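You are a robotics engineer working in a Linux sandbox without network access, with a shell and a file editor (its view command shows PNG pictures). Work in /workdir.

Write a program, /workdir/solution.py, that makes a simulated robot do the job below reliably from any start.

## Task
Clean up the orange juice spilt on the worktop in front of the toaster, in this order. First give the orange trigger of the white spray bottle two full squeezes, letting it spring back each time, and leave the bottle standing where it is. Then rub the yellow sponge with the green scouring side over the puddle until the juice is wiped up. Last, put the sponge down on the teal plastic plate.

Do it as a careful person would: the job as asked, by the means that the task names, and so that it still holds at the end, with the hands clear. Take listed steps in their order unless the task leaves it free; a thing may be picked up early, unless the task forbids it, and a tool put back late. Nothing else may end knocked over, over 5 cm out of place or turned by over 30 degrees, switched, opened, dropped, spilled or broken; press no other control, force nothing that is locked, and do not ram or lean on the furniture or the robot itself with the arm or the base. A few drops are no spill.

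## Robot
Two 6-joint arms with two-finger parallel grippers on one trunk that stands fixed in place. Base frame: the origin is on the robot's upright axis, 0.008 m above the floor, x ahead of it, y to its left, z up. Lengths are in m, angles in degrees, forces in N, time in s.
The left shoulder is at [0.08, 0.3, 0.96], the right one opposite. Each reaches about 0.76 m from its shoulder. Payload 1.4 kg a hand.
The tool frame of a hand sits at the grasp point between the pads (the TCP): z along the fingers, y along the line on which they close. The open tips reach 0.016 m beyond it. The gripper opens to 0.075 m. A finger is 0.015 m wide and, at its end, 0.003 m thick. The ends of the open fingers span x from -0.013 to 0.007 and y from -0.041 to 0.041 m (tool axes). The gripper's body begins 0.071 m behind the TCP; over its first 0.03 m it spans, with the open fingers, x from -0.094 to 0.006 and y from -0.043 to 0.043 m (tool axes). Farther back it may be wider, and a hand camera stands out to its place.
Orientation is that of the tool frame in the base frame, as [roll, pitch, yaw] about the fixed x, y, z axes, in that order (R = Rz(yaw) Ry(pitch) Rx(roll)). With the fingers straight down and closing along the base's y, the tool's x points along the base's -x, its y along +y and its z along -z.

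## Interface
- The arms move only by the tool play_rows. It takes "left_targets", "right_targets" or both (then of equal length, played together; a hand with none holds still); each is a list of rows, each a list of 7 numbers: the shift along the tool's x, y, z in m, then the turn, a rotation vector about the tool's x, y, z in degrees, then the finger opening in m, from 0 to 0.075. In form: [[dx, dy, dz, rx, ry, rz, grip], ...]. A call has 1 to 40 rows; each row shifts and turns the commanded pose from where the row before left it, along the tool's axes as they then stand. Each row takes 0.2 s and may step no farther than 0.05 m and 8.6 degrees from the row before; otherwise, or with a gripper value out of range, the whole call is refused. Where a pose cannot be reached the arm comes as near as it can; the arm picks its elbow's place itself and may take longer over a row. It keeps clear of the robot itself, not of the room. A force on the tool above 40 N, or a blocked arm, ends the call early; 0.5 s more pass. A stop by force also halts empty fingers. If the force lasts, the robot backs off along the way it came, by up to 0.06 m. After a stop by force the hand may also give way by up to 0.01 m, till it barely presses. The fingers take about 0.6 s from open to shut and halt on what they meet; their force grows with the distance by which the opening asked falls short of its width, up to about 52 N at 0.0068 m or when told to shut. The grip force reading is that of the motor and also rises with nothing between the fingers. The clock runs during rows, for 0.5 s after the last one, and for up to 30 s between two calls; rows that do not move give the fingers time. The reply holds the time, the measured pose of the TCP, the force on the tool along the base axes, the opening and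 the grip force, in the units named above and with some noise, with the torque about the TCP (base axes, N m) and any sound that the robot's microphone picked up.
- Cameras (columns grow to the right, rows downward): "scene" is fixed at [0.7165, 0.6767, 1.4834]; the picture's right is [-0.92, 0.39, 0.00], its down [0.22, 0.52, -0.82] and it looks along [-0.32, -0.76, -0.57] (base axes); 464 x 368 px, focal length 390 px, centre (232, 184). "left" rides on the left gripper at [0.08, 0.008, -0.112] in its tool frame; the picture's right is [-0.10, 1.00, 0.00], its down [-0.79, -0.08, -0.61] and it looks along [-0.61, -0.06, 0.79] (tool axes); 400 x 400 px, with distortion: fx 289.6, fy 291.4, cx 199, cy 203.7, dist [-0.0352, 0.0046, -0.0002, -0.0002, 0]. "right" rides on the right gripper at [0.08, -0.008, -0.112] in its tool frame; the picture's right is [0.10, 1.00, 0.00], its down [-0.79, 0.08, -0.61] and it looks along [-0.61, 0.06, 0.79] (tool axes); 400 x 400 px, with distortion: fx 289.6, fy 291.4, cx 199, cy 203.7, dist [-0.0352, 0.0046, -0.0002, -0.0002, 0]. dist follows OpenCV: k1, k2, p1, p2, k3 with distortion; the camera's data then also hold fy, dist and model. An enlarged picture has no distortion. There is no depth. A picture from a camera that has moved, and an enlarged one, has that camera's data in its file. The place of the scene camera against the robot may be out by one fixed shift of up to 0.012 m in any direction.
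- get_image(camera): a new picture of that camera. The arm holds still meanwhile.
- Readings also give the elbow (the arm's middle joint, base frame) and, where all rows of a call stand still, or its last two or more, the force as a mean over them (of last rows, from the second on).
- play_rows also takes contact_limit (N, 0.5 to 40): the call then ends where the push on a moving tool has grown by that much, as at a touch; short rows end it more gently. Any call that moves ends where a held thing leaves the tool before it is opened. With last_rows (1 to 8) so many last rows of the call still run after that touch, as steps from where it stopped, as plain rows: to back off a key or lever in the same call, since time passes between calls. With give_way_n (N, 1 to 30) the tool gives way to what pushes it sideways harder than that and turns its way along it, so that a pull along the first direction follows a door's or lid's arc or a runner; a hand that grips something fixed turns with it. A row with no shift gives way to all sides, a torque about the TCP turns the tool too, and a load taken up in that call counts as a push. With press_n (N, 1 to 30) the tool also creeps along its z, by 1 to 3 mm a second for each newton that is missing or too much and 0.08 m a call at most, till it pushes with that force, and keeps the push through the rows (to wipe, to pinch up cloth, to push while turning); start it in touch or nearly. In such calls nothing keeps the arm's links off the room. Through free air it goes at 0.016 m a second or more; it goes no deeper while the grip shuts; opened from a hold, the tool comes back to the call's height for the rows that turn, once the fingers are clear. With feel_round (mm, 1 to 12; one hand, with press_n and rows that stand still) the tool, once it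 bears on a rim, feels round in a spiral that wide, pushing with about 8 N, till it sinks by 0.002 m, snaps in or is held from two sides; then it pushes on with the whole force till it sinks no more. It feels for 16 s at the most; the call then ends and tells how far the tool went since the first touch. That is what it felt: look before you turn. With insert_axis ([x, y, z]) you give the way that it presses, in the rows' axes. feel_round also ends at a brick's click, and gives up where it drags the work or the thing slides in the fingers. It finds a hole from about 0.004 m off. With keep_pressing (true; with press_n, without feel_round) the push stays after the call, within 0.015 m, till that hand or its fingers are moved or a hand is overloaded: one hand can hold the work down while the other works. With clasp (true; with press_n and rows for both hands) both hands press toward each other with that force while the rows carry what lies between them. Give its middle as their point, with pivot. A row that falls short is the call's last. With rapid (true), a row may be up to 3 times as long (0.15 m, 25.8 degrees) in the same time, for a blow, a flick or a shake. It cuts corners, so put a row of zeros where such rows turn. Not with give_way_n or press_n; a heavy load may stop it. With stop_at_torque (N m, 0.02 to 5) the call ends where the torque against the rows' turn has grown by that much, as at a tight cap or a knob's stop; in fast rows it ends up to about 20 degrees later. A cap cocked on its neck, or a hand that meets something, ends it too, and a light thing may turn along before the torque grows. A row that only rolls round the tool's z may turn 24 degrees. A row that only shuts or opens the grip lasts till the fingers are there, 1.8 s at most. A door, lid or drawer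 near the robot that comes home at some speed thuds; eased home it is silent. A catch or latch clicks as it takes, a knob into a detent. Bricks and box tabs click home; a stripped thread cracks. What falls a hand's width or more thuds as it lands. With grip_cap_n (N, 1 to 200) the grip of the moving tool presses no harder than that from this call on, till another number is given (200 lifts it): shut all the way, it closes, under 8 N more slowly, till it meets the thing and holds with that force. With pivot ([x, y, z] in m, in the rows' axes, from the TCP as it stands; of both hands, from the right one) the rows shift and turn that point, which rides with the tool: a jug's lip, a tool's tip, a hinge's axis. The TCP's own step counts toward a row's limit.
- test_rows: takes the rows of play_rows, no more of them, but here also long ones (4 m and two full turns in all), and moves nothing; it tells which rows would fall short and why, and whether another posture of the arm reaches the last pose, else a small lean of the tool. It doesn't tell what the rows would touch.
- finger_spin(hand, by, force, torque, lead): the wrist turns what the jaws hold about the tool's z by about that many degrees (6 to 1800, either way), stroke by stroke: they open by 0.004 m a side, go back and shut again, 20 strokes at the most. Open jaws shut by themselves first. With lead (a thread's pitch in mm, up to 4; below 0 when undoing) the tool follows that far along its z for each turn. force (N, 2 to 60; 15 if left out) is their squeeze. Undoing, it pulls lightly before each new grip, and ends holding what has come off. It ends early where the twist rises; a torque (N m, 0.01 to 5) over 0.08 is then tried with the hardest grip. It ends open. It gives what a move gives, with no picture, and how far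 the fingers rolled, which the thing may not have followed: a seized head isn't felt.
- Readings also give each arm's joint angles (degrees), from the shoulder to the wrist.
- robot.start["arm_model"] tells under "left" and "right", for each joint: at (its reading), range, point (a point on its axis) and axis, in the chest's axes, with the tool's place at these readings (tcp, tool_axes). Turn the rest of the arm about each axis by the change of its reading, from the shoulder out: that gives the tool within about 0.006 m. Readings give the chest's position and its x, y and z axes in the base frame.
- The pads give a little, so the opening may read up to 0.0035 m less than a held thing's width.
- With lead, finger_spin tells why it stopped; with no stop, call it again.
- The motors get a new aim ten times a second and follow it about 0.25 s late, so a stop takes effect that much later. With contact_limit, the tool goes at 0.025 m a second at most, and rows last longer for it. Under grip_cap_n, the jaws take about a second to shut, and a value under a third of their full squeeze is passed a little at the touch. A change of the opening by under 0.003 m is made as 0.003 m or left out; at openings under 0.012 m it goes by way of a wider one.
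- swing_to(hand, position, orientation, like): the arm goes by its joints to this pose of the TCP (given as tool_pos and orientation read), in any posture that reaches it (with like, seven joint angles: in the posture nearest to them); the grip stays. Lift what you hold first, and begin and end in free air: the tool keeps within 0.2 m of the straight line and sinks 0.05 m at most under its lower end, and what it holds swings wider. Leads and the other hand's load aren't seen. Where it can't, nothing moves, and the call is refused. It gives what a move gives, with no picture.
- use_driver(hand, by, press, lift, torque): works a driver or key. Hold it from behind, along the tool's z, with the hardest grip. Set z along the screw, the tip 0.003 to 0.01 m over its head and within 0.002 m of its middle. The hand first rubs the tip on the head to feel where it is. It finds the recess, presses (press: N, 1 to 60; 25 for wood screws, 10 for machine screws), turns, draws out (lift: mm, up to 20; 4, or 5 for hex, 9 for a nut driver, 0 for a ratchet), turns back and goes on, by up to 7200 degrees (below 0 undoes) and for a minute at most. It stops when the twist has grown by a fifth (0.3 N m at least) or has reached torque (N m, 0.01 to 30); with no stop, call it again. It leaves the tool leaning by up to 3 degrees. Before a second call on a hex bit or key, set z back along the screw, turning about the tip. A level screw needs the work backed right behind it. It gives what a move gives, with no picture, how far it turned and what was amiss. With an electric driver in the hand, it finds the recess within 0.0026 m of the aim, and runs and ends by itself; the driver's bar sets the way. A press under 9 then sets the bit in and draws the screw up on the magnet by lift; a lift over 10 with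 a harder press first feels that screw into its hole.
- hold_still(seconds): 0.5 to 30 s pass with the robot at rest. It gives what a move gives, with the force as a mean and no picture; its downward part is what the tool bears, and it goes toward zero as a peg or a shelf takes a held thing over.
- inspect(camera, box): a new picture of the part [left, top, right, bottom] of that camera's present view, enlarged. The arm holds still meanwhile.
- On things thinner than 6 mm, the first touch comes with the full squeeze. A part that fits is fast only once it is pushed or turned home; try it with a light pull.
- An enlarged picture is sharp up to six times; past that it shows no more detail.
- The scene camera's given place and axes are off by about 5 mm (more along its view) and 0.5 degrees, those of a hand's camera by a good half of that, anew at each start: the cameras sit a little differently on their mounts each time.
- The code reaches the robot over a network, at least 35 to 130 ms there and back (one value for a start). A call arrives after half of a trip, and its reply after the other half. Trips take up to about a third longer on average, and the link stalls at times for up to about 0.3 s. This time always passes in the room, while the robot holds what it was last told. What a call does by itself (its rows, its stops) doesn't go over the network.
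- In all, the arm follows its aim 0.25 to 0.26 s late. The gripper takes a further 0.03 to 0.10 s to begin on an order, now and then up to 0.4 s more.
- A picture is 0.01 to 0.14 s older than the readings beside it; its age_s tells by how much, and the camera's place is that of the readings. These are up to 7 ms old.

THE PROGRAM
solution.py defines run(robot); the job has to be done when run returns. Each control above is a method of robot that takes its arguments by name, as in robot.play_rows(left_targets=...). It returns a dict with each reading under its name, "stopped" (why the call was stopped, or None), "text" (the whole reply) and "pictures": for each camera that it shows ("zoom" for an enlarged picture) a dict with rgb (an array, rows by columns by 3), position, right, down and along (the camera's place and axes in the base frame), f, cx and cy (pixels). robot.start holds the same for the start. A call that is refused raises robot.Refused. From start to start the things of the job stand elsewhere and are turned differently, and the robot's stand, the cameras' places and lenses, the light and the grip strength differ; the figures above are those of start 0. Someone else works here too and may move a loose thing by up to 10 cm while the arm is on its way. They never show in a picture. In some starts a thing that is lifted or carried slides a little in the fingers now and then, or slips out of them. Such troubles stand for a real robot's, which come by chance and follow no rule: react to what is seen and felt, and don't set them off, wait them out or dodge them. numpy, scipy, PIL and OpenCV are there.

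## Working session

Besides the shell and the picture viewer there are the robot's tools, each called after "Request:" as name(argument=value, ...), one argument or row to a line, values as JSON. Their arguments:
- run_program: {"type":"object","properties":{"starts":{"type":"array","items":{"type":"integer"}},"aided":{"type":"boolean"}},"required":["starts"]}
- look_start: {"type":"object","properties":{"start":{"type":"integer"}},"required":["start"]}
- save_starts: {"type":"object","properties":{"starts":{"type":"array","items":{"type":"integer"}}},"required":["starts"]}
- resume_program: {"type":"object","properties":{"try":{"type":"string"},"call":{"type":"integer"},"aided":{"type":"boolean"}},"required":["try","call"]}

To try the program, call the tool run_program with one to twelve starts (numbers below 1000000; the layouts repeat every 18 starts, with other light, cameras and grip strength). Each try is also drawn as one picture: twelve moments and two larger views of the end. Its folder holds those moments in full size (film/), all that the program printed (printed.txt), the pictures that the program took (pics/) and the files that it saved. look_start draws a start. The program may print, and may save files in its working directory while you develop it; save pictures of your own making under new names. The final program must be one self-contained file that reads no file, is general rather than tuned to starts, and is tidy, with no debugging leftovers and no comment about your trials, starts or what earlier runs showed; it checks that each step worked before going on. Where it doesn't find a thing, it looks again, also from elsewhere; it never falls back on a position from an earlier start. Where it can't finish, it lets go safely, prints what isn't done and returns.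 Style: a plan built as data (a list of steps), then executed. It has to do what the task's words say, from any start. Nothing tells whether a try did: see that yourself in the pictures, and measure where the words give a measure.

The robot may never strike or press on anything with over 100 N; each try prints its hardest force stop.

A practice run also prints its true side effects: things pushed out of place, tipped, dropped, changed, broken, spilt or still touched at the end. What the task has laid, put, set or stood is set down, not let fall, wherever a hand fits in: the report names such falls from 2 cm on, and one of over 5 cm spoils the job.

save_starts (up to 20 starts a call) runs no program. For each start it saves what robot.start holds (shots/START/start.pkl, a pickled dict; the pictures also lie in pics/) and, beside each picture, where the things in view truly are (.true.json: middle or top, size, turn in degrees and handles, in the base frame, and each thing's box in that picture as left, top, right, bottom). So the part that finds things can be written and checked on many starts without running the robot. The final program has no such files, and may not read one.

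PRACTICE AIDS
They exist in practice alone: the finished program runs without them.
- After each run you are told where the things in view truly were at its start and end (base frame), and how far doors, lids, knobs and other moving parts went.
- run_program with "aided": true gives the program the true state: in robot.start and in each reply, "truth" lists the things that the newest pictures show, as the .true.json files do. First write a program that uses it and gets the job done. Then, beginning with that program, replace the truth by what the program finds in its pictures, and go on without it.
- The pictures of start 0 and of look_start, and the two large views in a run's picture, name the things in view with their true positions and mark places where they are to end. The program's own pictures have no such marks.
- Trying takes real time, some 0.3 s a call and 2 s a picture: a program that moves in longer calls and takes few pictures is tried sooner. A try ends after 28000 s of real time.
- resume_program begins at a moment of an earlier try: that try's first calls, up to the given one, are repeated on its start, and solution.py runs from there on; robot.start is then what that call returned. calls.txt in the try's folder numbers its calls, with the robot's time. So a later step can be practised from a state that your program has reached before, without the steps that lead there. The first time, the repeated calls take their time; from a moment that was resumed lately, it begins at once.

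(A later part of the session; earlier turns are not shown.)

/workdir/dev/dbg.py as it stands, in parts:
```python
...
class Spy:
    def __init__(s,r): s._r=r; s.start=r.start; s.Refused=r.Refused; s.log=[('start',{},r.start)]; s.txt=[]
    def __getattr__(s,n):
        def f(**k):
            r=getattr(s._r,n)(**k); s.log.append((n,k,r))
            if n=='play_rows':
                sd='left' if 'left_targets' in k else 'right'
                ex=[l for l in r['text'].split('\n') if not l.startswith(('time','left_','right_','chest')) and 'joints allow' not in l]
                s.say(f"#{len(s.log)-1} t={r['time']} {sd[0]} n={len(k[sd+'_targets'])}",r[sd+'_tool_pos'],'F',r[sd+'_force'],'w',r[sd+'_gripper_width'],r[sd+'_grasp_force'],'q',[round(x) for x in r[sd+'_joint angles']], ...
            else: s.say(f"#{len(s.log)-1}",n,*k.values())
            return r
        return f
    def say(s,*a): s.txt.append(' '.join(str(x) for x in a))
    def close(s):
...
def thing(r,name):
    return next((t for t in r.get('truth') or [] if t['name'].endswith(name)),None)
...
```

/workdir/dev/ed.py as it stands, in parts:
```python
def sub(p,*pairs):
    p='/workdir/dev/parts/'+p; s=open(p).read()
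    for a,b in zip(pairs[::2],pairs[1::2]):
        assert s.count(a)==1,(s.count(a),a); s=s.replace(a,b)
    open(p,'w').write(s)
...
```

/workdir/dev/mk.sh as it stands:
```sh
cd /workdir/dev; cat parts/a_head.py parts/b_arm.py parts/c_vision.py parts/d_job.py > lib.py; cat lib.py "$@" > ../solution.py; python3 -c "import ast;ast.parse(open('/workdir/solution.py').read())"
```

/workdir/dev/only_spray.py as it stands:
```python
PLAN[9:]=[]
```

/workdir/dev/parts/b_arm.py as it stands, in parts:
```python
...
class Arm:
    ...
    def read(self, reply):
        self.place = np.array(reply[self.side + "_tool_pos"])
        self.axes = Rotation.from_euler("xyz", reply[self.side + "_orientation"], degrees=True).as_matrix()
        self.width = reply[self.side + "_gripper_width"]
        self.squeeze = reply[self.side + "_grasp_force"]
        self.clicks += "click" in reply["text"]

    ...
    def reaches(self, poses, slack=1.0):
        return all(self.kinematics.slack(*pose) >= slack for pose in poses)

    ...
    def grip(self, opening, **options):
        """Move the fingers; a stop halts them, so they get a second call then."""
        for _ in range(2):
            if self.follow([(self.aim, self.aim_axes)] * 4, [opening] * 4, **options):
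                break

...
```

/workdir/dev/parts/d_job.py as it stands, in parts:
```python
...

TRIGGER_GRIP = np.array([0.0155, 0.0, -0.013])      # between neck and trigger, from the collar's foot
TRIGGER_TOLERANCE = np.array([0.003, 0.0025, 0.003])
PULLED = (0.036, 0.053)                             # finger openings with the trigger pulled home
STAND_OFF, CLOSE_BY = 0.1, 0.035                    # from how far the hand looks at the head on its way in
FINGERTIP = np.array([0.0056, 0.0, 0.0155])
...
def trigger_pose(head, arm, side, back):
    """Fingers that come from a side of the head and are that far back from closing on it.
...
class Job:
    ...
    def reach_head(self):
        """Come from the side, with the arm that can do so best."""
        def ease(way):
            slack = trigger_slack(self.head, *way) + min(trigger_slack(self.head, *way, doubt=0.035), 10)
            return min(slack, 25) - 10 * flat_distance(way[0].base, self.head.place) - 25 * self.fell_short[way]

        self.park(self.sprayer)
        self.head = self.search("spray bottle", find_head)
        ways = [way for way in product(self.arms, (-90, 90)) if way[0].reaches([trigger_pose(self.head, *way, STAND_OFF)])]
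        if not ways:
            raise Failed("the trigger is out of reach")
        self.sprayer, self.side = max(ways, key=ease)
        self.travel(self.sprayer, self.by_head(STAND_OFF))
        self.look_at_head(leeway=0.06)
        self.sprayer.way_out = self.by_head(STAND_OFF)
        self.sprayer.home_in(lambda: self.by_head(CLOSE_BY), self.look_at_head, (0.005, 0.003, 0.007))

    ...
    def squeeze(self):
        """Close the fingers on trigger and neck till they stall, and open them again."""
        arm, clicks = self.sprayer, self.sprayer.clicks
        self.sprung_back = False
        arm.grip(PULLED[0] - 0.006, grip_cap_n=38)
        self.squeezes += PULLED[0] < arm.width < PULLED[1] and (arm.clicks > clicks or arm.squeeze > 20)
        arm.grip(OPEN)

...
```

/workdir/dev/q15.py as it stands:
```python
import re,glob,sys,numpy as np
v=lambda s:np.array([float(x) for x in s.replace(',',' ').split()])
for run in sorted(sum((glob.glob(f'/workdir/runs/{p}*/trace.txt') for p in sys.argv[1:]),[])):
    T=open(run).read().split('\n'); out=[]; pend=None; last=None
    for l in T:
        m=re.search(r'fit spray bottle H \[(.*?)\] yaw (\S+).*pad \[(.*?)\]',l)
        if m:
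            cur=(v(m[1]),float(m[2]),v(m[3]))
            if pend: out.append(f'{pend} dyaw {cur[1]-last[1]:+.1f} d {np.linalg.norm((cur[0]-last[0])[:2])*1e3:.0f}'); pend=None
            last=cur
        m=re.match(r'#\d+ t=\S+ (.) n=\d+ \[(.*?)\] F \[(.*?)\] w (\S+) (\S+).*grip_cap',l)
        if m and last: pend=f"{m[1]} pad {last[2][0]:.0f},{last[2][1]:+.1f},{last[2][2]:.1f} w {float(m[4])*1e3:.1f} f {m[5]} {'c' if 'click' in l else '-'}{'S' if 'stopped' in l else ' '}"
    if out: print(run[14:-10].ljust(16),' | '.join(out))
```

```bash
cd /workdir/dev; ls -lt | head -20; ls ../runs | tail -20; python3 q15.py 018 022 021 | cut -c1-220
```

```text
total 103236
-rw-r--r-- 1 agent agent     1294 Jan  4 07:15 q14.py
-rw-r--r-- 1 agent agent    63026 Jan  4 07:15 lib.py
-rw-r--r-- 1 agent agent      524 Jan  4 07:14 q16.py
-rw-r--r-- 1 agent agent      905 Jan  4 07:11 q15.py
-rw-r--r-- 1 agent agent       12 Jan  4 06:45 only_spray.py
drwxr-xr-x 2 agent agent     4096 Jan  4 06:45 parts_v2
-rw-r--r-- 1 agent agent      834 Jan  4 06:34 q13.py
-rw-r--r-- 1 agent agent     1003 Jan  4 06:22 sc.py
-rw-r--r-- 1 agent agent     1677 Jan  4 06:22 inj.py
-rw-r--r-- 1 agent agent      871 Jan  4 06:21 q12.py
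-rw-r--r-- 1 agent agent  1814756 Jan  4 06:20 t.png
-rw-r--r-- 1 agent agent     1231 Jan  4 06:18 q11.py
-rw-r--r-- 1 agent agent     1077 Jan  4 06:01 q7.py
-rw-r--r-- 1 agent agent  1712413 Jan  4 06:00 t2.png
-rw-r--r-- 1 agent agent     1430 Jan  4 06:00 q11.out
-rw-r--r-- 1 agent agent     2745 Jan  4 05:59 dbg.py
-rw-r--r-- 1 agent agent     1033 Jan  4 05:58 q10.py
-rw-r--r-- 1 agent agent      572 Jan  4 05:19 mkinj.py
-rw-r--r-- 1 agent agent      561 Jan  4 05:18 q9.py
021_start44
021_start45
021_start46
021_start47
021_start48
022_start200
022_start201
022_start203
022_start204
022_start205
022_start207
022_start208
022_start209
022_start210
022_start211
022_start212
023_start201
023_start205
024_start201
025_start201
018_start100     r pad 15,-1.1,-11.5 w 48.8 f 33.5 c  dyaw -0.8 d 5 | r pad 17,+1.0,-14.7 w 44.5 f 32.7 c  dyaw -0.3 d 2
018_start110     r pad 17,-0.1,-13.9 w 46.2 f 31.5 c  dyaw -1.2 d 3 | r pad 16,+1.2,-13.3 w 42.5 f 33.9 c  dyaw +0.1 d 3
018_start1101    l pad 16,-2.1,-12.6 w 50.2 f 33.9 c  dyaw -0.7 d 2 | l pad 15,+2.6,-11.6 w 41.8 f 32.8 c  dyaw -3.8 d 3
018_start111111  l pad 14,-0.2,-12.0 w 48.3 f 33.2 c  dyaw -1.1 d 2 | l pad 14,-1.5,-14.9 w 46.8 f 34.0 c  dyaw -0.5 d 2
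018_start2102    l pad 16,-0.2,-14.0 w 46.8 f 32.4 c  dyaw -0.6 d 2 | l pad 16,-1.0,-13.2 w 47.1 f 32.6 c  dyaw +0.0 d 4
018_start3103    r pad 15,-0.5,-11.8 w 47.6 f 31.5 c  dyaw -1.0 d 3 | r pad 14,-2.3,-13.9 w 46.8 f 30.6 c  dyaw -1.2 d 1
018_start40104   r pad 15,+1.7,-13.9 w 42.9 f 29.9 c  dyaw -0.1 d 2 | r pad 14,-0.8,-11.9 w 49.3 f 30.8 c  dyaw -0.4 d 5
018_start50105   l pad 17,-1.0,-12.1 w 50.0 f 33.5 c  dyaw +0.6 d 2 | l pad 13,-0.3,-13.1 w 49.0 f 30.2 c  dyaw -0.5 d 2
018_start600106  l pad 17,+2.4,-15.2 w 42.9 f 30.2 c  dyaw -1.2 d 3 | l pad 15,+0.1,-13.0 w 48.9 f 27.9 c  dyaw +0.8 d 2
018_start700107  l pad 17,-0.1,-12.2 w 49.5 f 32.4 c  dyaw +0.1 d 3 | l pad 13,-2.0,-11.9 w 49.1 f 33.0 c  dyaw -0.6 d 2
018_start8108    l pad 13,+2.3,-13.7 w 42.8 f 32.4 c  dyaw +0.0 d 2 | l pad 14,-0.2,-11.7 w 49.8 f 31.7 c  dyaw -0.5 d 2
018_start9109    r pad 14,-2.7,-12.0 w 43.2 f 29.0 c  dyaw -2.9 d 7 | r pad 15,+1.2,-11.6 w 42.1 f 29.4 c  dyaw +1.2 d 3
```

```bash
cd /workdir; ls runs/024_start201 runs/025_start201 runs/022_start201; cat runs/024_start201/printed.txt | head -60; cat runs/025_start201/printed.txt | head -60; python3 dev/q15.py 01 023 | cut -c1-200 | tail -70
```

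```text
runs/022_start201:
calls.txt
film
film.png
pics
printed.txt
solution.py

runs/024_start201:
calls.txt
film
film.png
pics
printed.txt
solution.py

runs/025_start201:
calls.txt
film
film.png
pics
printed.txt
solution.py
time: 38.2
left_tool_pos: [0.5349, -0.1736, 1.1136]
left_orientation: [-13.5, 78.4, -51.2]
left_force: [0.1, -0.2, 0.5]
left_mean force: [-0.2, -0.01, 0.66]
left_torque: [0.08, 0.07, -0.06]
left_gripper_width: 0.0299
left_grasp_force: 1.2
left_joint angles: [47.3, 38.0, 0.0, 79.1, -38.5, 99.7, 0.8]
left_elbow: [0.1841, 0.1657, 1.1682]
right_tool_pos: [0.3065, -0.2993, 1.0954]
right_orientation: [-180.0, 43.8, -179.9]
right_force: [-0.9, 0.4, -0.4]
right_mean force: [0.29, 1.56, -1.23]
right_torque: [0.01, 0.0, 0.05]
right_gripper_width: 0.075
right_grasp_force: 0.1
right_joint angles: [0.2, -30.5, 0.0, 107.9, 58.8, 90.1, 0.1]
right_elbow: [-0.054, -0.3001, 1.1879]
left joints allow a turn about the tool's z of: [110.0, -110.0]
chest position: [-0.0001, -0.0, 0.9601]
chest axes: [[1.0, 0.0, 0.0], [0.0, 1.0, 0.0], [0.0, 0.0, 1.0]]
heard: click
stopped in row 3 (left hand): the held thing left the tool; the commanded pose is now the measured one
[{'name': 'second spray bottle trigger', 'centre': [0.592, -0.165, 1.126], 'handles': [[0.598, -0.16, 1.121]], 'moves': 'turns', 'axis': [-0.6, 0.8, 0.02], 'pivot': [0.589, -0.167, 1.149], 'now': -0.0, 'shut_open': [0.0, 20.0]}, {'name': 'spray bottle', 'centre': [0.562, -0.185, 1.036], 'size': [0.111, 0.058, 0.27], 'yaw': -143.0, 'tilt': 1, 'foot_top_z': [0.9, 1.171]}]
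start 35.1 [0.5397, -0.1682, 1.1175] [-10.2, 77.8, -46.6] 0.075 0.2 False None -0.0 ([0.554, -0.184, 1.035], -127.0, 0)
62 36.1 [0.5404, -0.1674, 1.1162] [-10.5, 78.0, -46.6] 0.0619 0.0 False None -0.0 ([0.554, -0.184, 1.035], -127.0, 0)
59 37.0 [0.5407, -0.167, 1.116] [-10.6, 78.1, -46.8] 0.0596 3.8 False None 1.2 ([0.554, -0.184, 1.035], -127.0, 0)
56 38.0 [0.5398, -0.1679, 1.1155] [-10.9, 78.2, -47.1] 0.0566 5.2 False None 4.8 ([0.554, -0.184, 1.036], -127.0, 0)
53 39.1 [0.5396, -0.1685, 1.1151] [-11.9, 78.2, -48.2] 0.0536 5.9 False None 8.9 ([0.554, -0.184, 1.036], -127.0, 0)
50 40.1 [0.5394, -0.1688, 1.1151] [-12.8, 78.1, -49.3] 0.0506 7.4 True None 12.7 ([0.554, -0.184, 1.036], -127.0, 0)
47 41.1 [0.5387, -0.1692, 1.115] [-12.8, 78.1, -49.6] 0.0481 8.3 False None 16.2 ([0.554, -0.183, 1.036], -128.0, 0)
44 42.0 [0.5381, -0.1705, 1.1146] [-15.9, 78.0, -52.8] 0.0442 19.9 False None 20.0 ([0.555, -0.183, 1.036], -130.0, 0)
41 42.8 [0.5379, -0.1707, 1.1144] [-18.5, 77.9, -55.4] 0.0432 16.5 False None 20.0 ([0.555, -0.183, 1.036], -130.0, 0)
38 43.8 [0.5369, -0.1716, 1.1142] [-13.7, 78.2, -51.0] 0.0373 0.1 False stopped in row 1 (left hand): the held thing left the tool; the commanded pose is now the measured one -0.0 ([0.56, -0.185, 1.036], -140.0, 0)
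75 44.8 [0.5361, -0.1724, 1.1143] [-13.6, 78.2, -51.1] 0.075 0.1 False None -0.0 ([0.559, -0.185, 1.036], -140.0, 0)
014_start0       r pad 13,+0.5,-11.8 w 42.4 f 35.8 c  dyaw +1.9 d 4 | r pad 8,-2.4,-14.4 w 42.9 f 23.6 c  dyaw +3.6 d 3
014_start11      l pad 13,-1.8,-11.8 w 48.7 f 33.3 c  dyaw -1.4 d 2 | l pad 14,-0.8,-12.4 w 50.4 f 33.0 c  dyaw -1.0 d 2 | l pad 11,-3.0,-16.4 w 48.0 f 33.9 c  dyaw +1.0 d 3
014_start17      l pad 16,+1.5,-12.6 w 47.4 f 25.0 c  dyaw -28.5 d 4 | l pad 8,+3.3,-12.6 w 49.2 f 31.4 c  dyaw +0.2 d 2 | l pad 8,+1.9,-8.0 w 49.8 f 25.4 c  dyaw -10.9 d 66
014_start2       r pad 16,+1.5,-12.0 w 47.8 f 34.1 c  dyaw -25.7 d 4 | r pad 11,+2.0,-8.7 w 49.7 f 34.1 c  dyaw -0.2 d 1 | r pad 17,+0.9,-13.1 w 42.4 f 24.9 c  dyaw +0.8 d 4 | r pad 16,+1.1,-14.0 w 46
014_start26      l pad 15,-0.7,-13.9 w 47.3 f 36.4 c  dyaw -0.2 d 1 | l pad 13,-2.1,-15.0 w 47.6 f 36.6 c  dyaw +1.4 d 2
014_start9       r pad 15,+0.0,-12.2 w 45.5 f 6.2 c  dyaw +0.0 d 3 | r pad 12,-0.5,-11.6 w 47.5 f 33.1 c  dyaw +0.6 d 2 | r pad 11,-1.1,-12.6 w 43.5 f 25.9 c  dyaw +1.2 d 2
015_start11      l pad 14,-0.2,-13.8 w 44.9 f 33.1 c  dyaw -0.8 d 2 | l pad 14,+0.3,-12.4 w 47.0 f 33.3 c  dyaw -0.3 d 1
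015_start12      l pad 12,-0.5,-13.5 w 43.2 f 33.4 c  dyaw -0.6 d 4 | l pad 13,+0.9,-14.6 w 48.3 f 31.8 c  dyaw -0.7 d 2
015_start17      l pad 14,-1.2,-14.3 w 43.2 f 31.3 c  dyaw -0.1 d 0 | l pad 14,+0.3,-12.0 w 48.3 f 32.6 c  dyaw +0.4 d 0
015_start2       r pad 15,-2.2,-14.4 w 45.1 f 34.2 c  dyaw -0.5 d 4 | r pad 13,-1.5,-14.8 w 47.0 f 34.2 c  dyaw -0.2 d 2
015_start26      l pad 13,+0.5,-14.4 w 48.2 f 36.4 c  dyaw -0.6 d 1 | l pad 13,-0.3,-14.4 w 47.0 f 34.8 c  dyaw -1.1 d 0
015_start3       l pad 12,-0.3,-11.6 w 49.1 f 35.0 c  dyaw +0.4 d 3 | l pad 12,-0.1,-14.1 w 46.4 f 32.9 c  dyaw -0.6 d 2
017_start19      r pad 16,-0.5,-13.2 w 48.2 f 29.3 c  dyaw -1.1 d 4 | r pad 14,-1.6,-15.1 w 48.2 f 30.3 c  dyaw -0.2 d 2
017_start22      l pad 18,+1.6,-15.2 w 47.2 f 29.8 c  dyaw -0.9 d 1 | l pad 15,-0.7,-14.3 w 43.6 f 27.6 c  dyaw -1.6 d 2
017_start23      l pad 13,+1.4,-12.1 w 47.0 f 32.0 c  dyaw -2.0 d 2 | l pad 16,+1.0,-12.4 w 48.7 f 33.8 c  dyaw +0.3 d 2
017_start24      r pad 16,-2.6,-11.9 w 46.5 f 31.1 c  dyaw -1.3 d 4 | r pad 16,+0.7,-14.9 w 42.1 f 30.6 c  dyaw +0.4 d 5
017_start25      r pad 18,+2.2,-10.5 w 42.3 f 29.4 c  dyaw -1.0 d 8 | r pad 16,-0.7,-14.9 w 42.6 f 32.3 c  dyaw +1.1 d 3
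017_start27      r pad 16,-0.2,-14.0 w 43.4 f 33.7 c  dyaw -0.4 d 3 | r pad 13,-1.2,-14.8 w 43.7 f 33.8 c  dyaw +1.0 d 2
017_start28      r pad 16,-0.1,-12.8 w 47.5 f 34.7 c  dyaw -0.7 d 4 | r pad 17,-1.2,-13.5 w 47.5 f 33.8 c  dyaw -0.9 d 1
017_start31      l pad 17,-0.1,-14.2 w 44.0 f 30.1 c  dyaw -2.7 d 3 | l pad 17,-2.9,-12.1 w 46.5 f 31.2 c  dyaw -1.0 d 3
017_start32      l pad 17,+0.2,-14.0 w 49.0 f 32.2 c  dyaw +0.5 d 4 | l pad 17,+1.7,-11.7 w 49.0 f 33.6 c  dyaw +0.6 d 2
017_start33      l pad 15,-0.8,-14.7 w 43.9 f 32.5 c  dyaw -1.0 d 3 | l pad 16,-0.3,-12.6 w 48.9 f 31.9 c  dyaw -0.6 d 0
017_start34      r pad 17,+0.5,-13.6 w 46.6 f 32.8 c  dyaw -1.6 d 4 | r pad 13,-0.9,-13.2 w 46.6 f 33.4 c  dyaw -0.4 d 2
017_start36      r pad 15,+1.2,-11.4 w 43.3 f 31.4 c  dyaw -0.4 d 3 | r pad 14,-1.2,-13.4 w 47.3 f 31.0 c  dyaw -0.2 d 1
018_start100     r pad 15,-1.1,-11.5 w 48.8 f 33.5 c  dyaw -0.8 d 5 | r pad 17,+1.0,-14.7 w 44.5 f 32.7 c  dyaw -0.3 d 2
018_start110     r pad 17,-0.1,-13.9 w 46.2 f 31.5 c  dyaw -1.2 d 3 | r pad 16,+1.2,-13.3 w 42.5 f 33.9 c  dyaw +0.1 d 3
018_start1101    l pad 16,-2.1,-12.6 w 50.2 f 33.9 c  dyaw -0.7 d 2 | l pad 15,+2.6,-11.6 w 41.8 f 32.8 c  dyaw -3.8 d 3
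018_start111111  l pad 14,-0.2,-12.0 w 48.3 f 33.2 c  dyaw -1.1 d 2 | l pad 14,-1.5,-14.9 w 46.8 f 34.0 c  dyaw -0.5 d 2
018_start2102    l pad 16,-0.2,-14.0 w 46.8 f 32.4 c  dyaw -0.6 d 2 | l pad 16,-1.0,-13.2 w 47.1 f 32.6 c  dyaw +0.0 d 4
018_start3103    r pad 15,-0.5,-11.8 w 47.6 f 31.5 c  dyaw -1.0 d 3 | r pad 14,-2.3,-13.9 w 46.8 f 30.6 c  dyaw -1.2 d 1
018_start40104   r pad 15,+1.7,-13.9 w 42.9 f 29.9 c  dyaw -0.1 d 2 | r pad 14,-0.8,-11.9 w 49.3 f 30.8 c  dyaw -0.4 d 5
018_start50105   l pad 17,-1.0,-12.1 w 50.0 f 33.5 c  dyaw +0.6 d 2 | l pad 13,-0.3,-13.1 w 49.0 f 30.2 c  dyaw -0.5 d 2
018_start600106  l pad 17,+2.4,-15.2 w 42.9 f 30.2 c  dyaw -1.2 d 3 | l pad 15,+0.1,-13.0 w 48.9 f 27.9 c  dyaw +0.8 d 2
018_start700107  l pad 17,-0.1,-12.2 w 49.5 f 32.4 c  dyaw +0.1 d 3 | l pad 13,-2.0,-11.9 w 49.1 f 33.0 c  dyaw -0.6 d 2
018_start8108    l pad 13,+2.3,-13.7 w 42.8 f 32.4 c  dyaw +0.0 d 2 | l pad 14,-0.2,-11.7 w 49.8 f 31.7 c  dyaw -0.5 d 2
018_start9109    r pad 14,-2.7,-12.0 w 43.2 f 29.0 c  dyaw -2.9 d 7 | r pad 15,+1.2,-11.6 w 42.1 f 29.4 c  dyaw +1.2 d 3
023_start201     l pad 15,-0.1,-12.3 w 43.0 f 34.2 c  dyaw -0.1 d 3 | l pad 17,-1.0,-11.9 w 43.5 f 34.3 c  dyaw +0.3 d 0
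```

```bash
cd /workdir/dev; cat > e1.py <<'EOF'
from ed import *
sub('d_job.py', '''TRIGGER_GRIP = np.array([0.0155, 0.0, -0.013])      # between neck and trigger, from the collar's foot''',
 '''TRIGGER_GRIP = np.array([0.0155, 0.0, -0.005])      # between collar and trigger, from the collar's foot''',
 '''PULLED = (0.036, 0.053) ''', '''PULLED = (0.04, 0.057)  ''',
 '''        """Close the fingers on trigger and neck till they stall, and open them again."""
        arm, clicks = self.sprayer, self.sprayer.clicks
        self.sprung_back = False
        arm.grip(PULLED[0] - 0.006, grip_cap_n=38)
        self.squeezes += PULLED[0] < arm.width < PULLED[1] and (arm.clicks > clicks or arm.squeeze > 20)
''','''        """Close the fingers on trigger and collar till they stall, and open them again."""
        arm, clicks = self.sprayer, self.sprayer.clicks
        self.sprung_back = False
        arm.grip(PULLED[0], grip_cap_n=38)
        if arm.squeeze < STALLED:
            arm.grip(PULLED[0])
        self.squeezes += arm.width < PULLED[1] and (arm.clicks > clicks or arm.squeeze > STALLED)
''',
 '''STAND_OFF, CLOSE_BY =''','''STALLED = 20                                        # newtons of grip that show the trigger to be at its stop
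STAND_OFF, CLOSE_BY =''',
 '''        ways = [way for way in product(self.arms, (-90, 90)) if way[0].reaches([trigger_pose(self.head, *way, STAND_OFF)])]
''','''        ways = [(arm, side) for arm, side in product(self.arms, (-90, 90))
                if arm.reaches([trigger_pose(self.head, arm, side, STAND_OFF)])]
''')
EOF
python3 e1.py
python3 - <<'EOF'
s=open('/workdir/dev/dbg.py').read()
s=s.replace("""r['stopped'] or '',ex or '')
""","""r['stopped'] or '',ex or '')
                t=thing(r,'trigger'); b=thing(r,'spray bottle')
                if t and b and (t['now']>0.5 or s.tr): s.say('   TRIG',t['now'],b['centre'],b['yaw'],b['tilt'])
                s.tr=t and t['now']>0.5
""").replace("s.txt=[]","s.txt=[]; s.tr=False")
open('/workdir/dev/dbg.py','w').write(s)
EOF
sh mk.sh dbg.py only_spray.py; python3 q14.py | tail -40
```

```text
0 [ 0.53 -0.31  1.11] 50 l-90 [52. 39. 29. 20. -0.] -0 -0 q [ 29. -12. 105.  -2.] | r-90 [28. 26. 26. 27. 30.] 26 24 q [121. -55. 148. -13.] 1.0
1 [ 0.53 -0.31  1.13] 48 l-90 [50. 37. 27. 17. -0.] -0 -0 q [ 29. -10. 102.  -2.] | r-90 [26. 24. 24. 25. 28.] 24 21 q [118. -52. 150. -14.] 1.0
2 [ 0.53 -0.29  1.11] 53 l-90 [51. 47. 38. 31.  6.] 6 -0 q [ 34. -15. 107.  -3.] | r-90 [28. 26. 27. 27. 31.] 27 24 q [121. -55. 147. -13.] 1.0
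3 [ 0.55 -0.19  1.11] 55 l-90 [44. 47. 49. 51. 44.] 44 27 q [ 73. -32. 101.  -2.] | r-90 [22. 19. 19. 19. 22.] 19 17 q [105. -58. 156. -19.] 1.0
4 [ 0.51 -0.29  1.13] 50 l-90 [52. 49. 41. 34. 12.] 12 -0 q [ 41. -16. 105.  -2.] | r-90 [23. 22. 22. 23. 26.] 22 19 q [122. -55. 152. -15.] 1.0
5 [ 0.52 -0.29  1.12] 45 l-90 [51. 48. 39. 32.  7.] 7 -0 q [ 36. -14.  98.  -1.] | r-90 [21. 18. 18. 19. 22.] 18 15 q [116. -60. 156. -19.] 1.0
6 [ 0.54 -0.31  1.12] 49 l-90 [51. 38. 28. 18. -0.] -0 -0 q [ 29. -12. 103.  -2.] | r-90 [27. 25. 25. 26. 29.] 25 22 q [117. -54. 149. -14.] 1.0
7 [ 0.61 -0.23  1.13] 55 l-90 [52. 39. 29. 20. -0.] -0 -0 q [ 29. -10. 100.  -1.] | r-90 [32. 28. 28. 28. 30.] 28 26 q [ 93. -45. 148. -13.] 1.0
8 [0.6  0.13 1.12] 89 l-90 [40. 41. 42. 42. 43.] 40 34 q [112. -45. 111.  -3.] | r-90 [41. 37. 31. 24.  3.] 3 -0 q [ 32. -18. 142. -10.] 1.0
9 [ 0.59 -0.28  1.12] 49 l-90 [45. 31. 19.  6. -0.] -0 -0 q [ 29. -12.  97.  -1.] | r-90 [29. 26. 26. 26. 28.] 26 24 q [102. -51. 150. -14.] 1.0
10 [ 0.56 -0.32  1.11] 50 l-90 [41. 25. 10. -0. -0.] -0 -0 q [ 29. -13. 103.  -2.] | r-90 [32. 30. 30. 30. 33.] 30 27 q [113. -52. 145. -11.] 1.0
11 [ 0.47 -0.29  1.13] 48 l-90 [51. 54. 49. 43. 26.] 26 -0 q [ 55. -22. 106.  -2.] | r-90 [17. 16. 17. 18. 22.] 17 12 q [128. -59. 156. -19.] 1.0
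12 [ 0.65 -0.16  1.13] 55 l-90 [53. 49. 41. 34. 11.] 11 -0 q [ 40. -15.  92.  -0.] | r-90 [28. 24. 23. 23. 24.] 23 21 q [ 69. -40. 154. -16.] 0.885
13 [ 0.54 -0.28  1.11] 54 l-90 [51. 47. 38. 31.  6.] 6 -0 q [ 35. -15. 107.  -2.] | r-90 [29. 27. 27. 28. 31.] 27 24 q [117. -54. 147. -13.] 1.0
14 [ 0.57 -0.18  1.13] 57 l-90 [49. 51. 53. 53. 39.] 39 20 q [ 68. -27. 102.  -2.] | r-90 [25. 22. 21. 21. 24.] 21 19 q [ 99. -51. 154. -17.] 1.0
15 [ 0.52 -0.26  1.13] 54 l-90 [50. 53. 49. 43. 26.] 26 -0 q [ 55. -23. 107.  -3.] | r-90 [24. 23. 23. 23. 27.] 23 20 q [119. -54. 151. -15.] 1.0
16 [ 0.48 -0.33  1.12] 49 l-90 [52. 44. 35. 27. -0.] -0 -0 q [ 29. -12. 109.  -3.] | r-90 [24. 23. 24. 25. 30.] 24 18 q [133. -56. 148. -13.] 1.0
17 [ 0.51 -0.2   1.13] 45 l-90 [46. 48. 50. 52. 50.] 46 34 q [ 78. -32.  92.  -0.] | r-90 [ 8. -2. -4. -3. 10.] -4 -21 q [105. -78. 167. -39.] 1.0
```

Request:
run_program(
  starts=[201,205,0,2,9,11,17,26,24,31,33,34],
  aided=true,
)

```text
start 201: the program ran to its end; ended at 53 s after 40 calls; force stops 0; side effects: sponge was laid on the spill, not wiped over it; picture: runs/026_start201/film.png
truly, at the start (base frame, m): second spray bottle trigger middle [0.573, -0.157, 1.126], turned to -0.0 degrees (shut 0.0, open 20.0); sponge middle [0.554, 0.184, 0.917]; plastic plate middle [0.545, 0.363, 0.912], turned -169.0 degrees; spray bottle middle [0.552, -0.187, 1.035], turned -125.0 degrees; egg cup middle [0.706, -0.246, 0.928], turned -85.0 degrees; pot cupboard left door middle [0.413, 0.246, 0.473], turned to 0.0 degrees (shut 0.0, open 105.0); left browning slider middle [0.716, 0.141, 0.945], slid to 0.027 (shut 0.0, open 0.054)
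truly, at the end (base frame, m): second spray bottle trigger middle [0.568, -0.146, 1.126], turned to -0.0 degrees (shut 0.0, open 20.0); sponge middle [0.554, 0.184, 0.917]; plastic plate middle [0.545, 0.363, 0.912], turned -169.0 degrees; spray bottle middle [0.551, -0.179, 1.035], turned -117.0 degrees; egg cup middle [0.706, -0.246, 0.928], turned -85.0 degrees
truly, parts that move: second spray bottle trigger turns from 0 (shut) to 20 (open) degrees: -0 at the start, -0 to 20 on the way, -0 at the end; pot cupboard left door turns from 0 (shut) to 105 (open) degrees: 0 at the start, 0 to 0 on the way, 0 at the end; left browning slider slides from 0 (shut) to 54 (open) mm: 27 at the start, 27 to 27 on the way, 27 at the end; right toaster lever slides from 0 (shut) to 68 (open) mm: -0 at the start, -0 to -0 on the way, -0 at the end; left toaster lever slides from 0 (shut) to 68 (open) mm: -0 at the start, -0 to -0 on the way, -0 at the end
Done: sprayed twice, wiped up the juice and put the sponge on the plate.

start 205: the program ran to its end; ended at 48 s after 31 calls; force stops 0; side effects: sponge was laid on the spill, not wiped over it; picture: runs/026_start205/film.png
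truly, at the start (base frame, m): second spray bottle trigger middle [0.631, -0.203, 1.145], turned to -0.0 degrees (shut 0.0, open 20.0); sponge middle [0.521, 0.062, 0.936]; plastic plate middle [0.563, 0.252, 0.931], turned 67.0 degrees; spray bottle middle [0.61, -0.233, 1.055], turned -125.0 degrees; egg cup middle [0.764, -0.291, 0.947], turned -85.0 degrees; pot cupboard right door middle [0.507, -0.221, 0.492], turned to 0.0 degrees (shut 0.0, open 105.0); pot cupboard left door middle [0.468, 0.198, 0.492], turned to 0.0 degrees (shut 0.0, open 105.0)
truly, at the end (base frame, m): second spray bottle trigger middle [0.633, -0.2, 1.145], turned to -0.0 degrees (shut 0.0, open 20.0); sponge middle [0.521, 0.062, 0.936]; plastic plate middle [0.563, 0.252, 0.931], turned 67.0 degrees; spray bottle middle [0.611, -0.23, 1.055], turned -125.0 degrees
truly, parts that move: second spray bottle trigger turns from 0 (shut) to 20 (open) degrees: -0 at the start, -0 to 20 on the way, -0 at the end; pot cupboard right door turns from 0 (shut) to 105 (open) degrees: 0 at the start, 0 to 0 on the way, 0 at the end; pot cupboard left door turns from 0 (shut) to 105 (open) degrees: 0 at the start, 0 to 0 on the way, 0 at the end; right toaster lever slides from 0 (shut) to 68 (open) mm: -0 at the start, -0 to -0 on the way, -0 at the end; left toaster lever slides from 0 (shut) to 68 (open) mm: -0 at the start, -0 to -0 on the way, -0 at the end
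Done: sprayed twice, wiped up the juice and put the sponge on the plate.

start 0: the program ran to its end; ended at 47 s after 35 calls; force stops 0; side effects: sponge was laid on the spill, not wiped over it; picture: runs/026_start0/film.png
truly, at the start (base frame, m): second spray bottle trigger middle [0.552, -0.285, 1.127], turned to -0.0 degrees (shut 0.0, open 20.0); sponge middle [0.433, -0.009, 0.918]; plastic plate middle [0.623, 0.242, 0.913], turned 7.0 degrees; spray bottle middle [0.528, -0.313, 1.037], turned -130.0 degrees; egg cup middle [0.676, -0.386, 0.929], turned -90.0 degrees; pot cupboard right door middle [0.427, -0.291, 0.474], turned to 0.0 degrees (shut 0.0, open 105.0)
truly, at the end (base frame, m): second spray bottle trigger middle [0.553, -0.281, 1.127], turned to -0.0 degrees (shut 0.0, open 20.0); sponge middle [0.433, -0.009, 0.918]; plastic plate middle [0.623, 0.242, 0.913], turned 7.0 degrees; spray bottle middle [0.53, -0.31, 1.037], turned -130.0 degrees; egg cup middle [0.676, -0.386, 0.929], turned -90.0 degrees
truly, parts that move: second spray bottle trigger turns from 0 (shut) to 20 (open) degrees: -0 at the start, -0 to 20 on the way, -0 at the end; pot cupboard right door turns from 0 (shut) to 105 (open) degrees: 0 at the start, 0 to 0 on the way, 0 at the end; left cancel key slides from 0 (shut) to 2 (open) mm: -0 at the start, -0 to -0 on the way, -0 at the end; right toaster lever slides from 0 (shut) to 68 (open) mm: -0 at the start, -0 to -0 on the way, -0 at the end; left browning slider slides from 0 (shut) to 54 (open) mm: 27 at the start, 27 to 27 on the way, 27 at the end; left toaster lever slides from 0 (shut) to 68 (open) mm: -0 at the start, -0 to -0 on the way, -0 at the end
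Done: sprayed twice, wiped up the juice and put the sponge on the plate.

start 2: the program ran to its end; ended at 53 s after 39 calls; force stops 0; side effects: sponge was laid on the spill, not wiped over it; picture: runs/026_start2/film.png
truly, at the start (base frame, m): second spray bottle trigger middle [0.55, -0.26, 1.127], turned to -0.0 degrees (shut 0.0, open 20.0); sponge middle [0.585, 0.05, 0.918]; plastic plate middle [0.556, 0.251, 0.913], turned 138.0 degrees; spray bottle middle [0.528, -0.289, 1.037], turned -127.0 degrees; egg cup middle [0.68, -0.354, 0.929], turned -87.0 degrees; pot cupboard right door middle [0.426, -0.272, 0.474], turned to 0.0 degrees (shut 0.0, open 105.0); pot cupboard left door middle [0.405, 0.148, 0.474], turned to 0.0 degrees (shut 0.0, open 105.0)
truly, at the end (base frame, m): second spray bottle trigger middle [0.554, -0.256, 1.127], turned to -0.0 degrees (shut 0.0, open 20.0); sponge middle [0.585, 0.05, 0.918]; plastic plate middle [0.556, 0.251, 0.913], turned 138.0 degrees; spray bottle middle [0.531, -0.285, 1.037], turned -128.0 degrees; egg cup middle [0.68, -0.354, 0.929], turned -87.0 degrees
truly, parts that move: second spray bottle trigger turns from 0 (shut) to 20 (open) degrees: -0 at the start, -0 to 20 on the way, -0 at the end; pot cupboard right door turns from 0 (shut) to 105 (open) degrees: 0 at the start, 0 to 0 on the way, 0 at the end; pot cupboard left door turns from 0 (shut) to 105 (open) degrees: 0 at the start, 0 to 0 on the way, 0 at the end; right toaster lever slides from 0 (shut) to 68 (open) mm: -0 at the start, -0 to -0 on the way, -0 at the end; left browning slider slides from 0 (shut) to 54 (open) mm: 27 at the start, 27 to 27 on the way, 27 at the end; left toaster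 lever slides from 0 (shut) to 68 (open) mm: -0 at the start, -0 to -0 on the way, -0 at the end
Done: sprayed twice, wiped up the juice and put the sponge on the plate.

start 9: the program ran to its end; ended at 48 s after 34 calls; force stops 0; side effects: sponge was laid on the spill, not wiped over it; picture: runs/026_start9/film.png
truly, at the start (base frame, m): second spray bottle trigger middle [0.613, -0.258, 1.131], turned to -0.0 degrees (shut 0.0, open 20.0); sponge middle [0.679, 0.055, 0.922]; plastic plate middle [0.542, 0.284, 0.917], turned -13.0 degrees; spray bottle middle [0.589, -0.285, 1.041], turned -131.0 degrees; egg cup middle [0.736, -0.361, 0.934], turned -91.0 degrees; pot cupboard right door middle [0.488, -0.261, 0.478], turned to 0.0 degrees (shut 0.0, open 105.0)
truly, at the end (base frame, m): second spray bottle trigger middle [0.613, -0.255, 1.131], turned to -0.0 degrees (shut 0.0, open 20.0); sponge middle [0.679, 0.055, 0.922]; plastic plate middle [0.542, 0.284, 0.917], turned -13.0 degrees; spray bottle middle [0.589, -0.283, 1.041], turned -130.0 degrees
truly, parts that move: second spray bottle trigger turns from 0 (shut) to 20 (open) degrees: -0 at the start, -0 to 20 on the way, -0 at the end; pot cupboard right door turns from 0 (shut) to 105 (open) degrees: 0 at the start, 0 to 0 on the way, 0 at the end; right toaster lever slides from 0 (shut) to 68 (open) mm: -0 at the start, -0 to -0 on the way, -0 at the end; left toaster lever slides from 0 (shut) to 68 (open) mm: -0 at the start, -0 to -0 on the way, -0 at the end
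Done: sprayed twice, wiped up the juice and put the sponge on the plate.

start 11: the program ran to its end; ended at 52 s after 38 calls; force stops 0; side effects: sponge was laid on the spill, not wiped over it; picture: runs/026_start11/film.png
truly, at the start (base frame, m): second spray bottle trigger middle [0.495, -0.266, 1.143], turned to -0.0 degrees (shut 0.0, open 20.0); sponge middle [0.441, 0.036, 0.934]; plastic plate middle [0.533, 0.208, 0.929], turned 101.0 degrees; spray bottle middle [0.471, -0.293, 1.053], turned -132.0 degrees; egg cup middle [0.616, -0.37, 0.946], turned -92.0 degrees
truly, at the end (base frame, m): second spray bottle trigger middle [0.499, -0.262, 1.143], turned to -0.0 degrees (shut 0.0, open 20.0); sponge middle [0.441, 0.036, 0.934]; plastic plate middle [0.533, 0.208, 0.929], turned 101.0 degrees; spray bottle middle [0.474, -0.289, 1.053], turned -132.0 degrees; egg cup middle [0.616, -0.37, 0.946], turned -92.0 degrees; right browning slider middle [0.668, -0.121, 0.962], slid to 0.027 (shut 0.0, open 0.054); right cancel key middle [0.703, -0.122, 1.113], slid to -0.0 (shut 0.0, open 0.002)
truly, parts that move: second spray bottle trigger turns from 0 (shut) to 20 (open) degrees: -0 at the start, -0 to 20 on the way, -0 at the end; right browning slider slides from 0 (shut) to 54 (open) mm: 27 at the start, 27 to 27 on the way, 27 at the end; right cancel key slides from 0 (shut) to 2 (open) mm: -0 at the start, -0 to -0 on the way, -0 at the end; left cancel key slides from 0 (shut) to 2 (open) mm: -0 at the start, -0 to -0 on the way, -0 at the end; right toaster lever slides from 0 (shut) to 68 (open) mm: -0 at the start, -0 to -0 on the way, -0 at the end; left browning slider slides from 0 (shut) to 54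 (open) mm: 27 at the start, 27 to 27 on the way, 27 at the end; left toaster lever slides from 0 (shut) to 68 (open) mm: -0 at the start, -0 to -0 on the way, -0 at the end
Done: sprayed twice, wiped up the juice and put the sponge on the plate.

start 17: the program ran to its end; ended at 47 s after 35 calls; force stops 0; side effects: sponge was laid on the spill, not wiped over it; picture: runs/026_start17/film.png
truly, at the start (base frame, m): second spray bottle trigger middle [0.539, -0.174, 1.14], turned to -0.0 degrees (shut 0.0, open 20.0); sponge middle [0.548, 0.129, 0.931]; plastic plate middle [0.534, 0.355, 0.925], turned -24.0 degrees; spray bottle middle [0.513, -0.2, 1.049], turned -135.0 degrees; egg cup middle [0.654, -0.285, 0.942], turned -95.0 degrees; pot cupboard left door middle [0.393, 0.264, 0.487], turned to 17.6 degrees (shut 0.0, open 105.0); pot cupboard right door middle [0.415, -0.168, 0.487], turned to 0.0 degrees (shut 0.0, open 105.0)
truly, at the end (base frame, m): second spray bottle trigger middle [0.54, -0.172, 1.14], turned to -0.0 degrees (shut 0.0, open 20.0); sponge middle [0.548, 0.129, 0.931]; plastic plate middle [0.534, 0.355, 0.925], turned -24.0 degrees; spray bottle middle [0.514, -0.198, 1.049], turned -136.0 degrees; egg cup middle [0.654, -0.285, 0.942], turned -95.0 degrees
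truly, parts that move: second spray bottle trigger turns from 0 (shut) to 20 (open) degrees: -0 at the start, -0 to 20 on the way, -0 at the end; pot cupboard left door turns from 0 (shut) to 105 (open) degrees: 17.6 at the start, 17.6 to 17.6 on the way, 17.6 at the end; pot cupboard right door turns from 0 (shut) to 105 (open) degrees: 0 at the start, 0 to 0 on the way, 0 at the end; right toaster lever slides from 0 (shut) to 68 (open) mm: -0 at the start, -0 to -0 on the way, -0 at the end; left browning slider slides from 0 (shut) to 54 (open) mm: 27 at the start, 27 to 27 on the way, 27 at the end; left toaster lever slides from 0 (shut) to 68 (open) mm: -0 at the start, -0 to -0 on the way, -0 at the end
Done: sprayed twice, wiped up the juice and put the sponge on the plate.

start 26: the program ran to its end; ended at 62 s after 37 calls; force stops 0; side effects: sponge was laid on the spill, not wiped over it; picture: runs/026_start26/film.png
truly, at the start (base frame, m): second spray bottle trigger middle [0.6, 0.168, 1.132], turned to -0.0 degrees (shut 0.0, open 20.0); sponge middle [0.451, 0.448, 0.923]; plastic plate middle [0.295, 0.566, 0.917], turned -97.0 degrees; left toaster lever middle [0.626, 0.558, 1.038], slid to -0.0 (shut 0.0, open 0.068); smart display middle [0.519, 0.748, 0.967], turned -47.0 degrees; timer start key middle [0.534, 0.762, 1.007], slid to -0.0 (shut 0.0, open 0.002); add thirty seconds key middle [0.513, 0.784, 1.007], slid to -0.0 (shut 0.0, open 0.002)
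truly, at the end (base frame, m): second spray bottle trigger middle [0.6, 0.171, 1.132], turned to -0.0 degrees (shut 0.0, open 20.0); sponge middle [0.451, 0.448, 0.923]; plastic plate middle [0.295, 0.566, 0.917], turned -97.0 degrees
truly, parts that move: second spray bottle trigger turns from 0 (shut) to 20 (open) degrees: -0 at the start, -0 to 20 on the way, -0 at the end; left toaster lever slides from 0 (shut) to 68 (open) mm: -0 at the start, -0 to -0 on the way, -0 at the end; timer start key slides from 0 (shut) to 2 (open) mm: -0 at the start, -0 to -0 on the way, -0 at the end; add thirty seconds key slides from 0 (shut) to 2 (open) mm: -0 at the start, -0 to -0 on the way, -0 at the end
Done: sprayed twice, wiped up the juice and put the sponge on the plate.

start 24: the program ran to its end; ended at 55 s after 41 calls; force stops 0; side effects: sponge was laid on the spill, not wiped over it; picture: runs/026_start24/film.png
truly, at the start (base frame, m): second spray bottle trigger middle [0.561, -0.281, 1.133], turned to -0.0 degrees (shut 0.0, open 20.0); sponge middle [0.549, 0.017, 0.925]; plastic plate middle [0.525, 0.276, 0.919], turned 140.0 degrees; spray bottle middle [0.536, -0.308, 1.043], turned -131.0 degrees; egg cup middle [0.683, -0.383, 0.936], turned -91.0 degrees; pot cupboard right door middle [0.368, -0.292, 0.481], turned to 19.3 degrees (shut 0.0, open 105.0); pot cupboard left door middle [0.389, 0.143, 0.481], turned to 15.7 degrees (shut 0.0, open 105.0)
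truly, at the end (base frame, m): second spray bottle trigger middle [0.562, -0.278, 1.134], turned to -0.0 degrees (shut 0.0, open 20.0); sponge middle [0.549, 0.017, 0.925]; plastic plate middle [0.525, 0.276, 0.919], turned 140.0 degrees; spray bottle middle [0.538, -0.306, 1.043], turned -130.0 degrees; egg cup middle [0.683, -0.383, 0.936], turned -91.0 degrees
truly, parts that move: second spray bottle trigger turns from 0 (shut) to 20 (open) degrees: -0 at the start, -0 to 20 on the way, -0 at the end; pot cupboard right door turns from 0 (shut) to 105 (open) degrees: 19.3 at the start, 19.3 to 19.3 on the way, 19.3 at the end; pot cupboard left door turns from 0 (shut) to 105 (open) degrees: 15.7 at the start, 15.7 to 15.7 on the way, 15.7 at the end; right toaster lever slides from 0 (shut) to 68 (open) mm: -0 at the start, -0 to -0 on the way, -0 at the end; left browning slider slides from 0 (shut) to 54 (open) mm: 27 at the start, 27 to 27 on the way, 27 at the end; left toaster lever slides from 0 (shut) to 68 (open) mm: -0 at the start, -0 to -0 on the way, -0 at the end
Done: sprayed twice, wiped up the juice and put the sponge on the plate.

start 31: the program ran to its end; ended at 47 s after 36 calls; force stops 0; side effects: sponge was laid on the spill, not wiped over it; picture: runs/026_start31/film.png
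truly, at the start (base frame, m): second spray bottle trigger middle [0.563, -0.247, 1.128], turned to -0.0 degrees (shut 0.0, open 20.0); sponge middle [0.436, 0.044, 0.919]; plastic plate middle [0.485, 0.272, 0.914], turned -42.0 degrees; spray bottle middle [0.542, -0.277, 1.037], turned -126.0 degrees; egg cup middle [0.695, -0.338, 0.93], turned -86.0 degrees; pot cupboard right door middle [0.389, -0.271, 0.475], turned to 14.4 degrees (shut 0.0, open 105.0); pot cupboard left door middle [0.409, 0.158, 0.475], turned to 0.0 degrees (shut 0.0, open 105.0)
truly, at the end (base frame, m): second spray bottle trigger middle [0.562, -0.244, 1.128], turned to -0.0 degrees (shut 0.0, open 20.0); sponge middle [0.436, 0.044, 0.919]; plastic plate middle [0.485, 0.272, 0.914], turned -42.0 degrees; spray bottle middle [0.541, -0.274, 1.037], turned -125.0 degrees; egg cup middle [0.695, -0.338, 0.93], turned -86.0 degrees
truly, parts that move: second spray bottle trigger turns from 0 (shut) to 20 (open) degrees: -0 at the start, -0 to 20 on the way, -0 at the end; pot cupboard right door turns from 0 (shut) to 105 (open) degrees: 14.4 at the start, 14.4 to 14.4 on the way, 14.4 at the end; pot cupboard left door turns from 0 (shut) to 105 (open) degrees: 0 at the start, 0 to 0 on the way, 0 at the end; left cancel key slides from 0 (shut) to 2 (open) mm: -0 at the start, -0 to -0 on the way, -0 at the end; right toaster lever slides from 0 (shut) to 68 (open) mm: -0 at the start, -0 to -0 on the way, -0 at the end; left browning slider slides from 0 (shut) to 54 (open) mm: 27 at the start, 27 to 27 on the way, 27 at the end; left toaster lever slides from 0 (shut) to 68 (open) mm: -0 at the start, -0 to -0 on the way, -0 at the end
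Done: sprayed twice, wiped up the juice and put the sponge on the plate.

start 33: the program ran to its end; ended at 47 s after 34 calls; force stops 0; side effects: sponge was laid on the spill, not wiped over it; picture: runs/026_start33/film.png
truly, at the start (base frame, m): second spray bottle trigger middle [0.542, -0.226, 1.14], turned to -0.0 degrees (shut 0.0, open 20.0); sponge middle [0.515, 0.118, 0.931]; plastic plate middle [0.493, 0.341, 0.926], turned -95.0 degrees; spray bottle middle [0.52, -0.256, 1.05], turned -126.0 degrees; egg cup middle [0.673, -0.318, 0.943], turned -86.0 degrees; pot cupboard right door middle [0.418, -0.24, 0.487], turned to 0.0 degrees (shut 0.0, open 105.0)
truly, at the end (base frame, m): second spray bottle trigger middle [0.541, -0.224, 1.14], turned to -0.0 degrees (shut 0.0, open 20.0); sponge middle [0.515, 0.118, 0.931]; plastic plate middle [0.493, 0.341, 0.926], turned -95.0 degrees; spray bottle middle [0.519, -0.254, 1.05], turned -126.0 degrees; egg cup middle [0.673, -0.318, 0.943], turned -86.0 degrees
truly, parts that move: second spray bottle trigger turns from 0 (shut) to 20 (open) degrees: -0 at the start, -0 to 20 on the way, -0 at the end; pot cupboard right door turns from 0 (shut) to 105 (open) degrees: 0 at the start, 0 to 0 on the way, 0 at the end; right cancel key slides from 0 (shut) to 2 (open) mm: -0 at the start, -0 to -0 on the way, -0 at the end; left cancel key slides from 0 (shut) to 2 (open) mm: -0 at the start, -0 to -0 on the way, -0 at the end; right toaster lever slides from 0 (shut) to 68 (open) mm: -0 at the start, -0 to -0 on the way, -0 at the end; left toaster lever slides from 0 (shut) to 68 (open) mm: -0 at the start, -0 to -0 on the way, -0 at the end
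Done: sprayed twice, wiped up the juice and put the sponge on the plate.

start 34: the program ran to its end; ended at 44 s after 32 calls; force stops 0; side effects: sponge was laid on the spill, not wiped over it; picture: runs/026_start34/film.png
truly, at the start (base frame, m): second spray bottle trigger middle [0.5, -0.305, 1.129], turned to -0.0 degrees (shut 0.0, open 20.0); sponge middle [0.534, 0.016, 0.92]; plastic plate middle [0.538, 0.238, 0.915], turned 6.0 degrees; spray bottle middle [0.476, -0.333, 1.039], turned -131.0 degrees; egg cup middle [0.624, -0.407, 0.932], turned -91.0 degrees
truly, at the end (base frame, m): second spray bottle trigger middle [0.502, -0.303, 1.129], turned to -0.0 degrees (shut 0.0, open 20.0); sponge middle [0.534, 0.016, 0.92]; plastic plate middle [0.538, 0.238, 0.915], turned 6.0 degrees; spray bottle middle [0.478, -0.33, 1.039], turned -131.0 degrees; egg cup middle [0.624, -0.407, 0.932], turned -91.0 degrees; right browning slider middle [0.67, -0.157, 0.948], slid to 0.027 (shut 0.0, open 0.054)
truly, parts that move: second spray bottle trigger turns from 0 (shut) to 20 (open) degrees: -0 at the start, -0 to 20 on the way, -0 at the end; right browning slider slides from 0 (shut) to 54 (open) mm: 27 at the start, 27 to 27 on the way, 27 at the end; right toaster lever slides from 0 (shut) to 68 (open) mm: -0 at the start, -0 to -0 on the way, -0 at the end; left browning slider slides from 0 (shut) to 54 (open) mm: 27 at the start, 27 to 27 on the way, 27 at the end; left toaster lever slides from 0 (shut) to 68 (open) mm: -0 at the start, -0 to -0 on the way, -0 at the end
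Done: sprayed twice, wiped up the juice and put the sponge on the plate.
```

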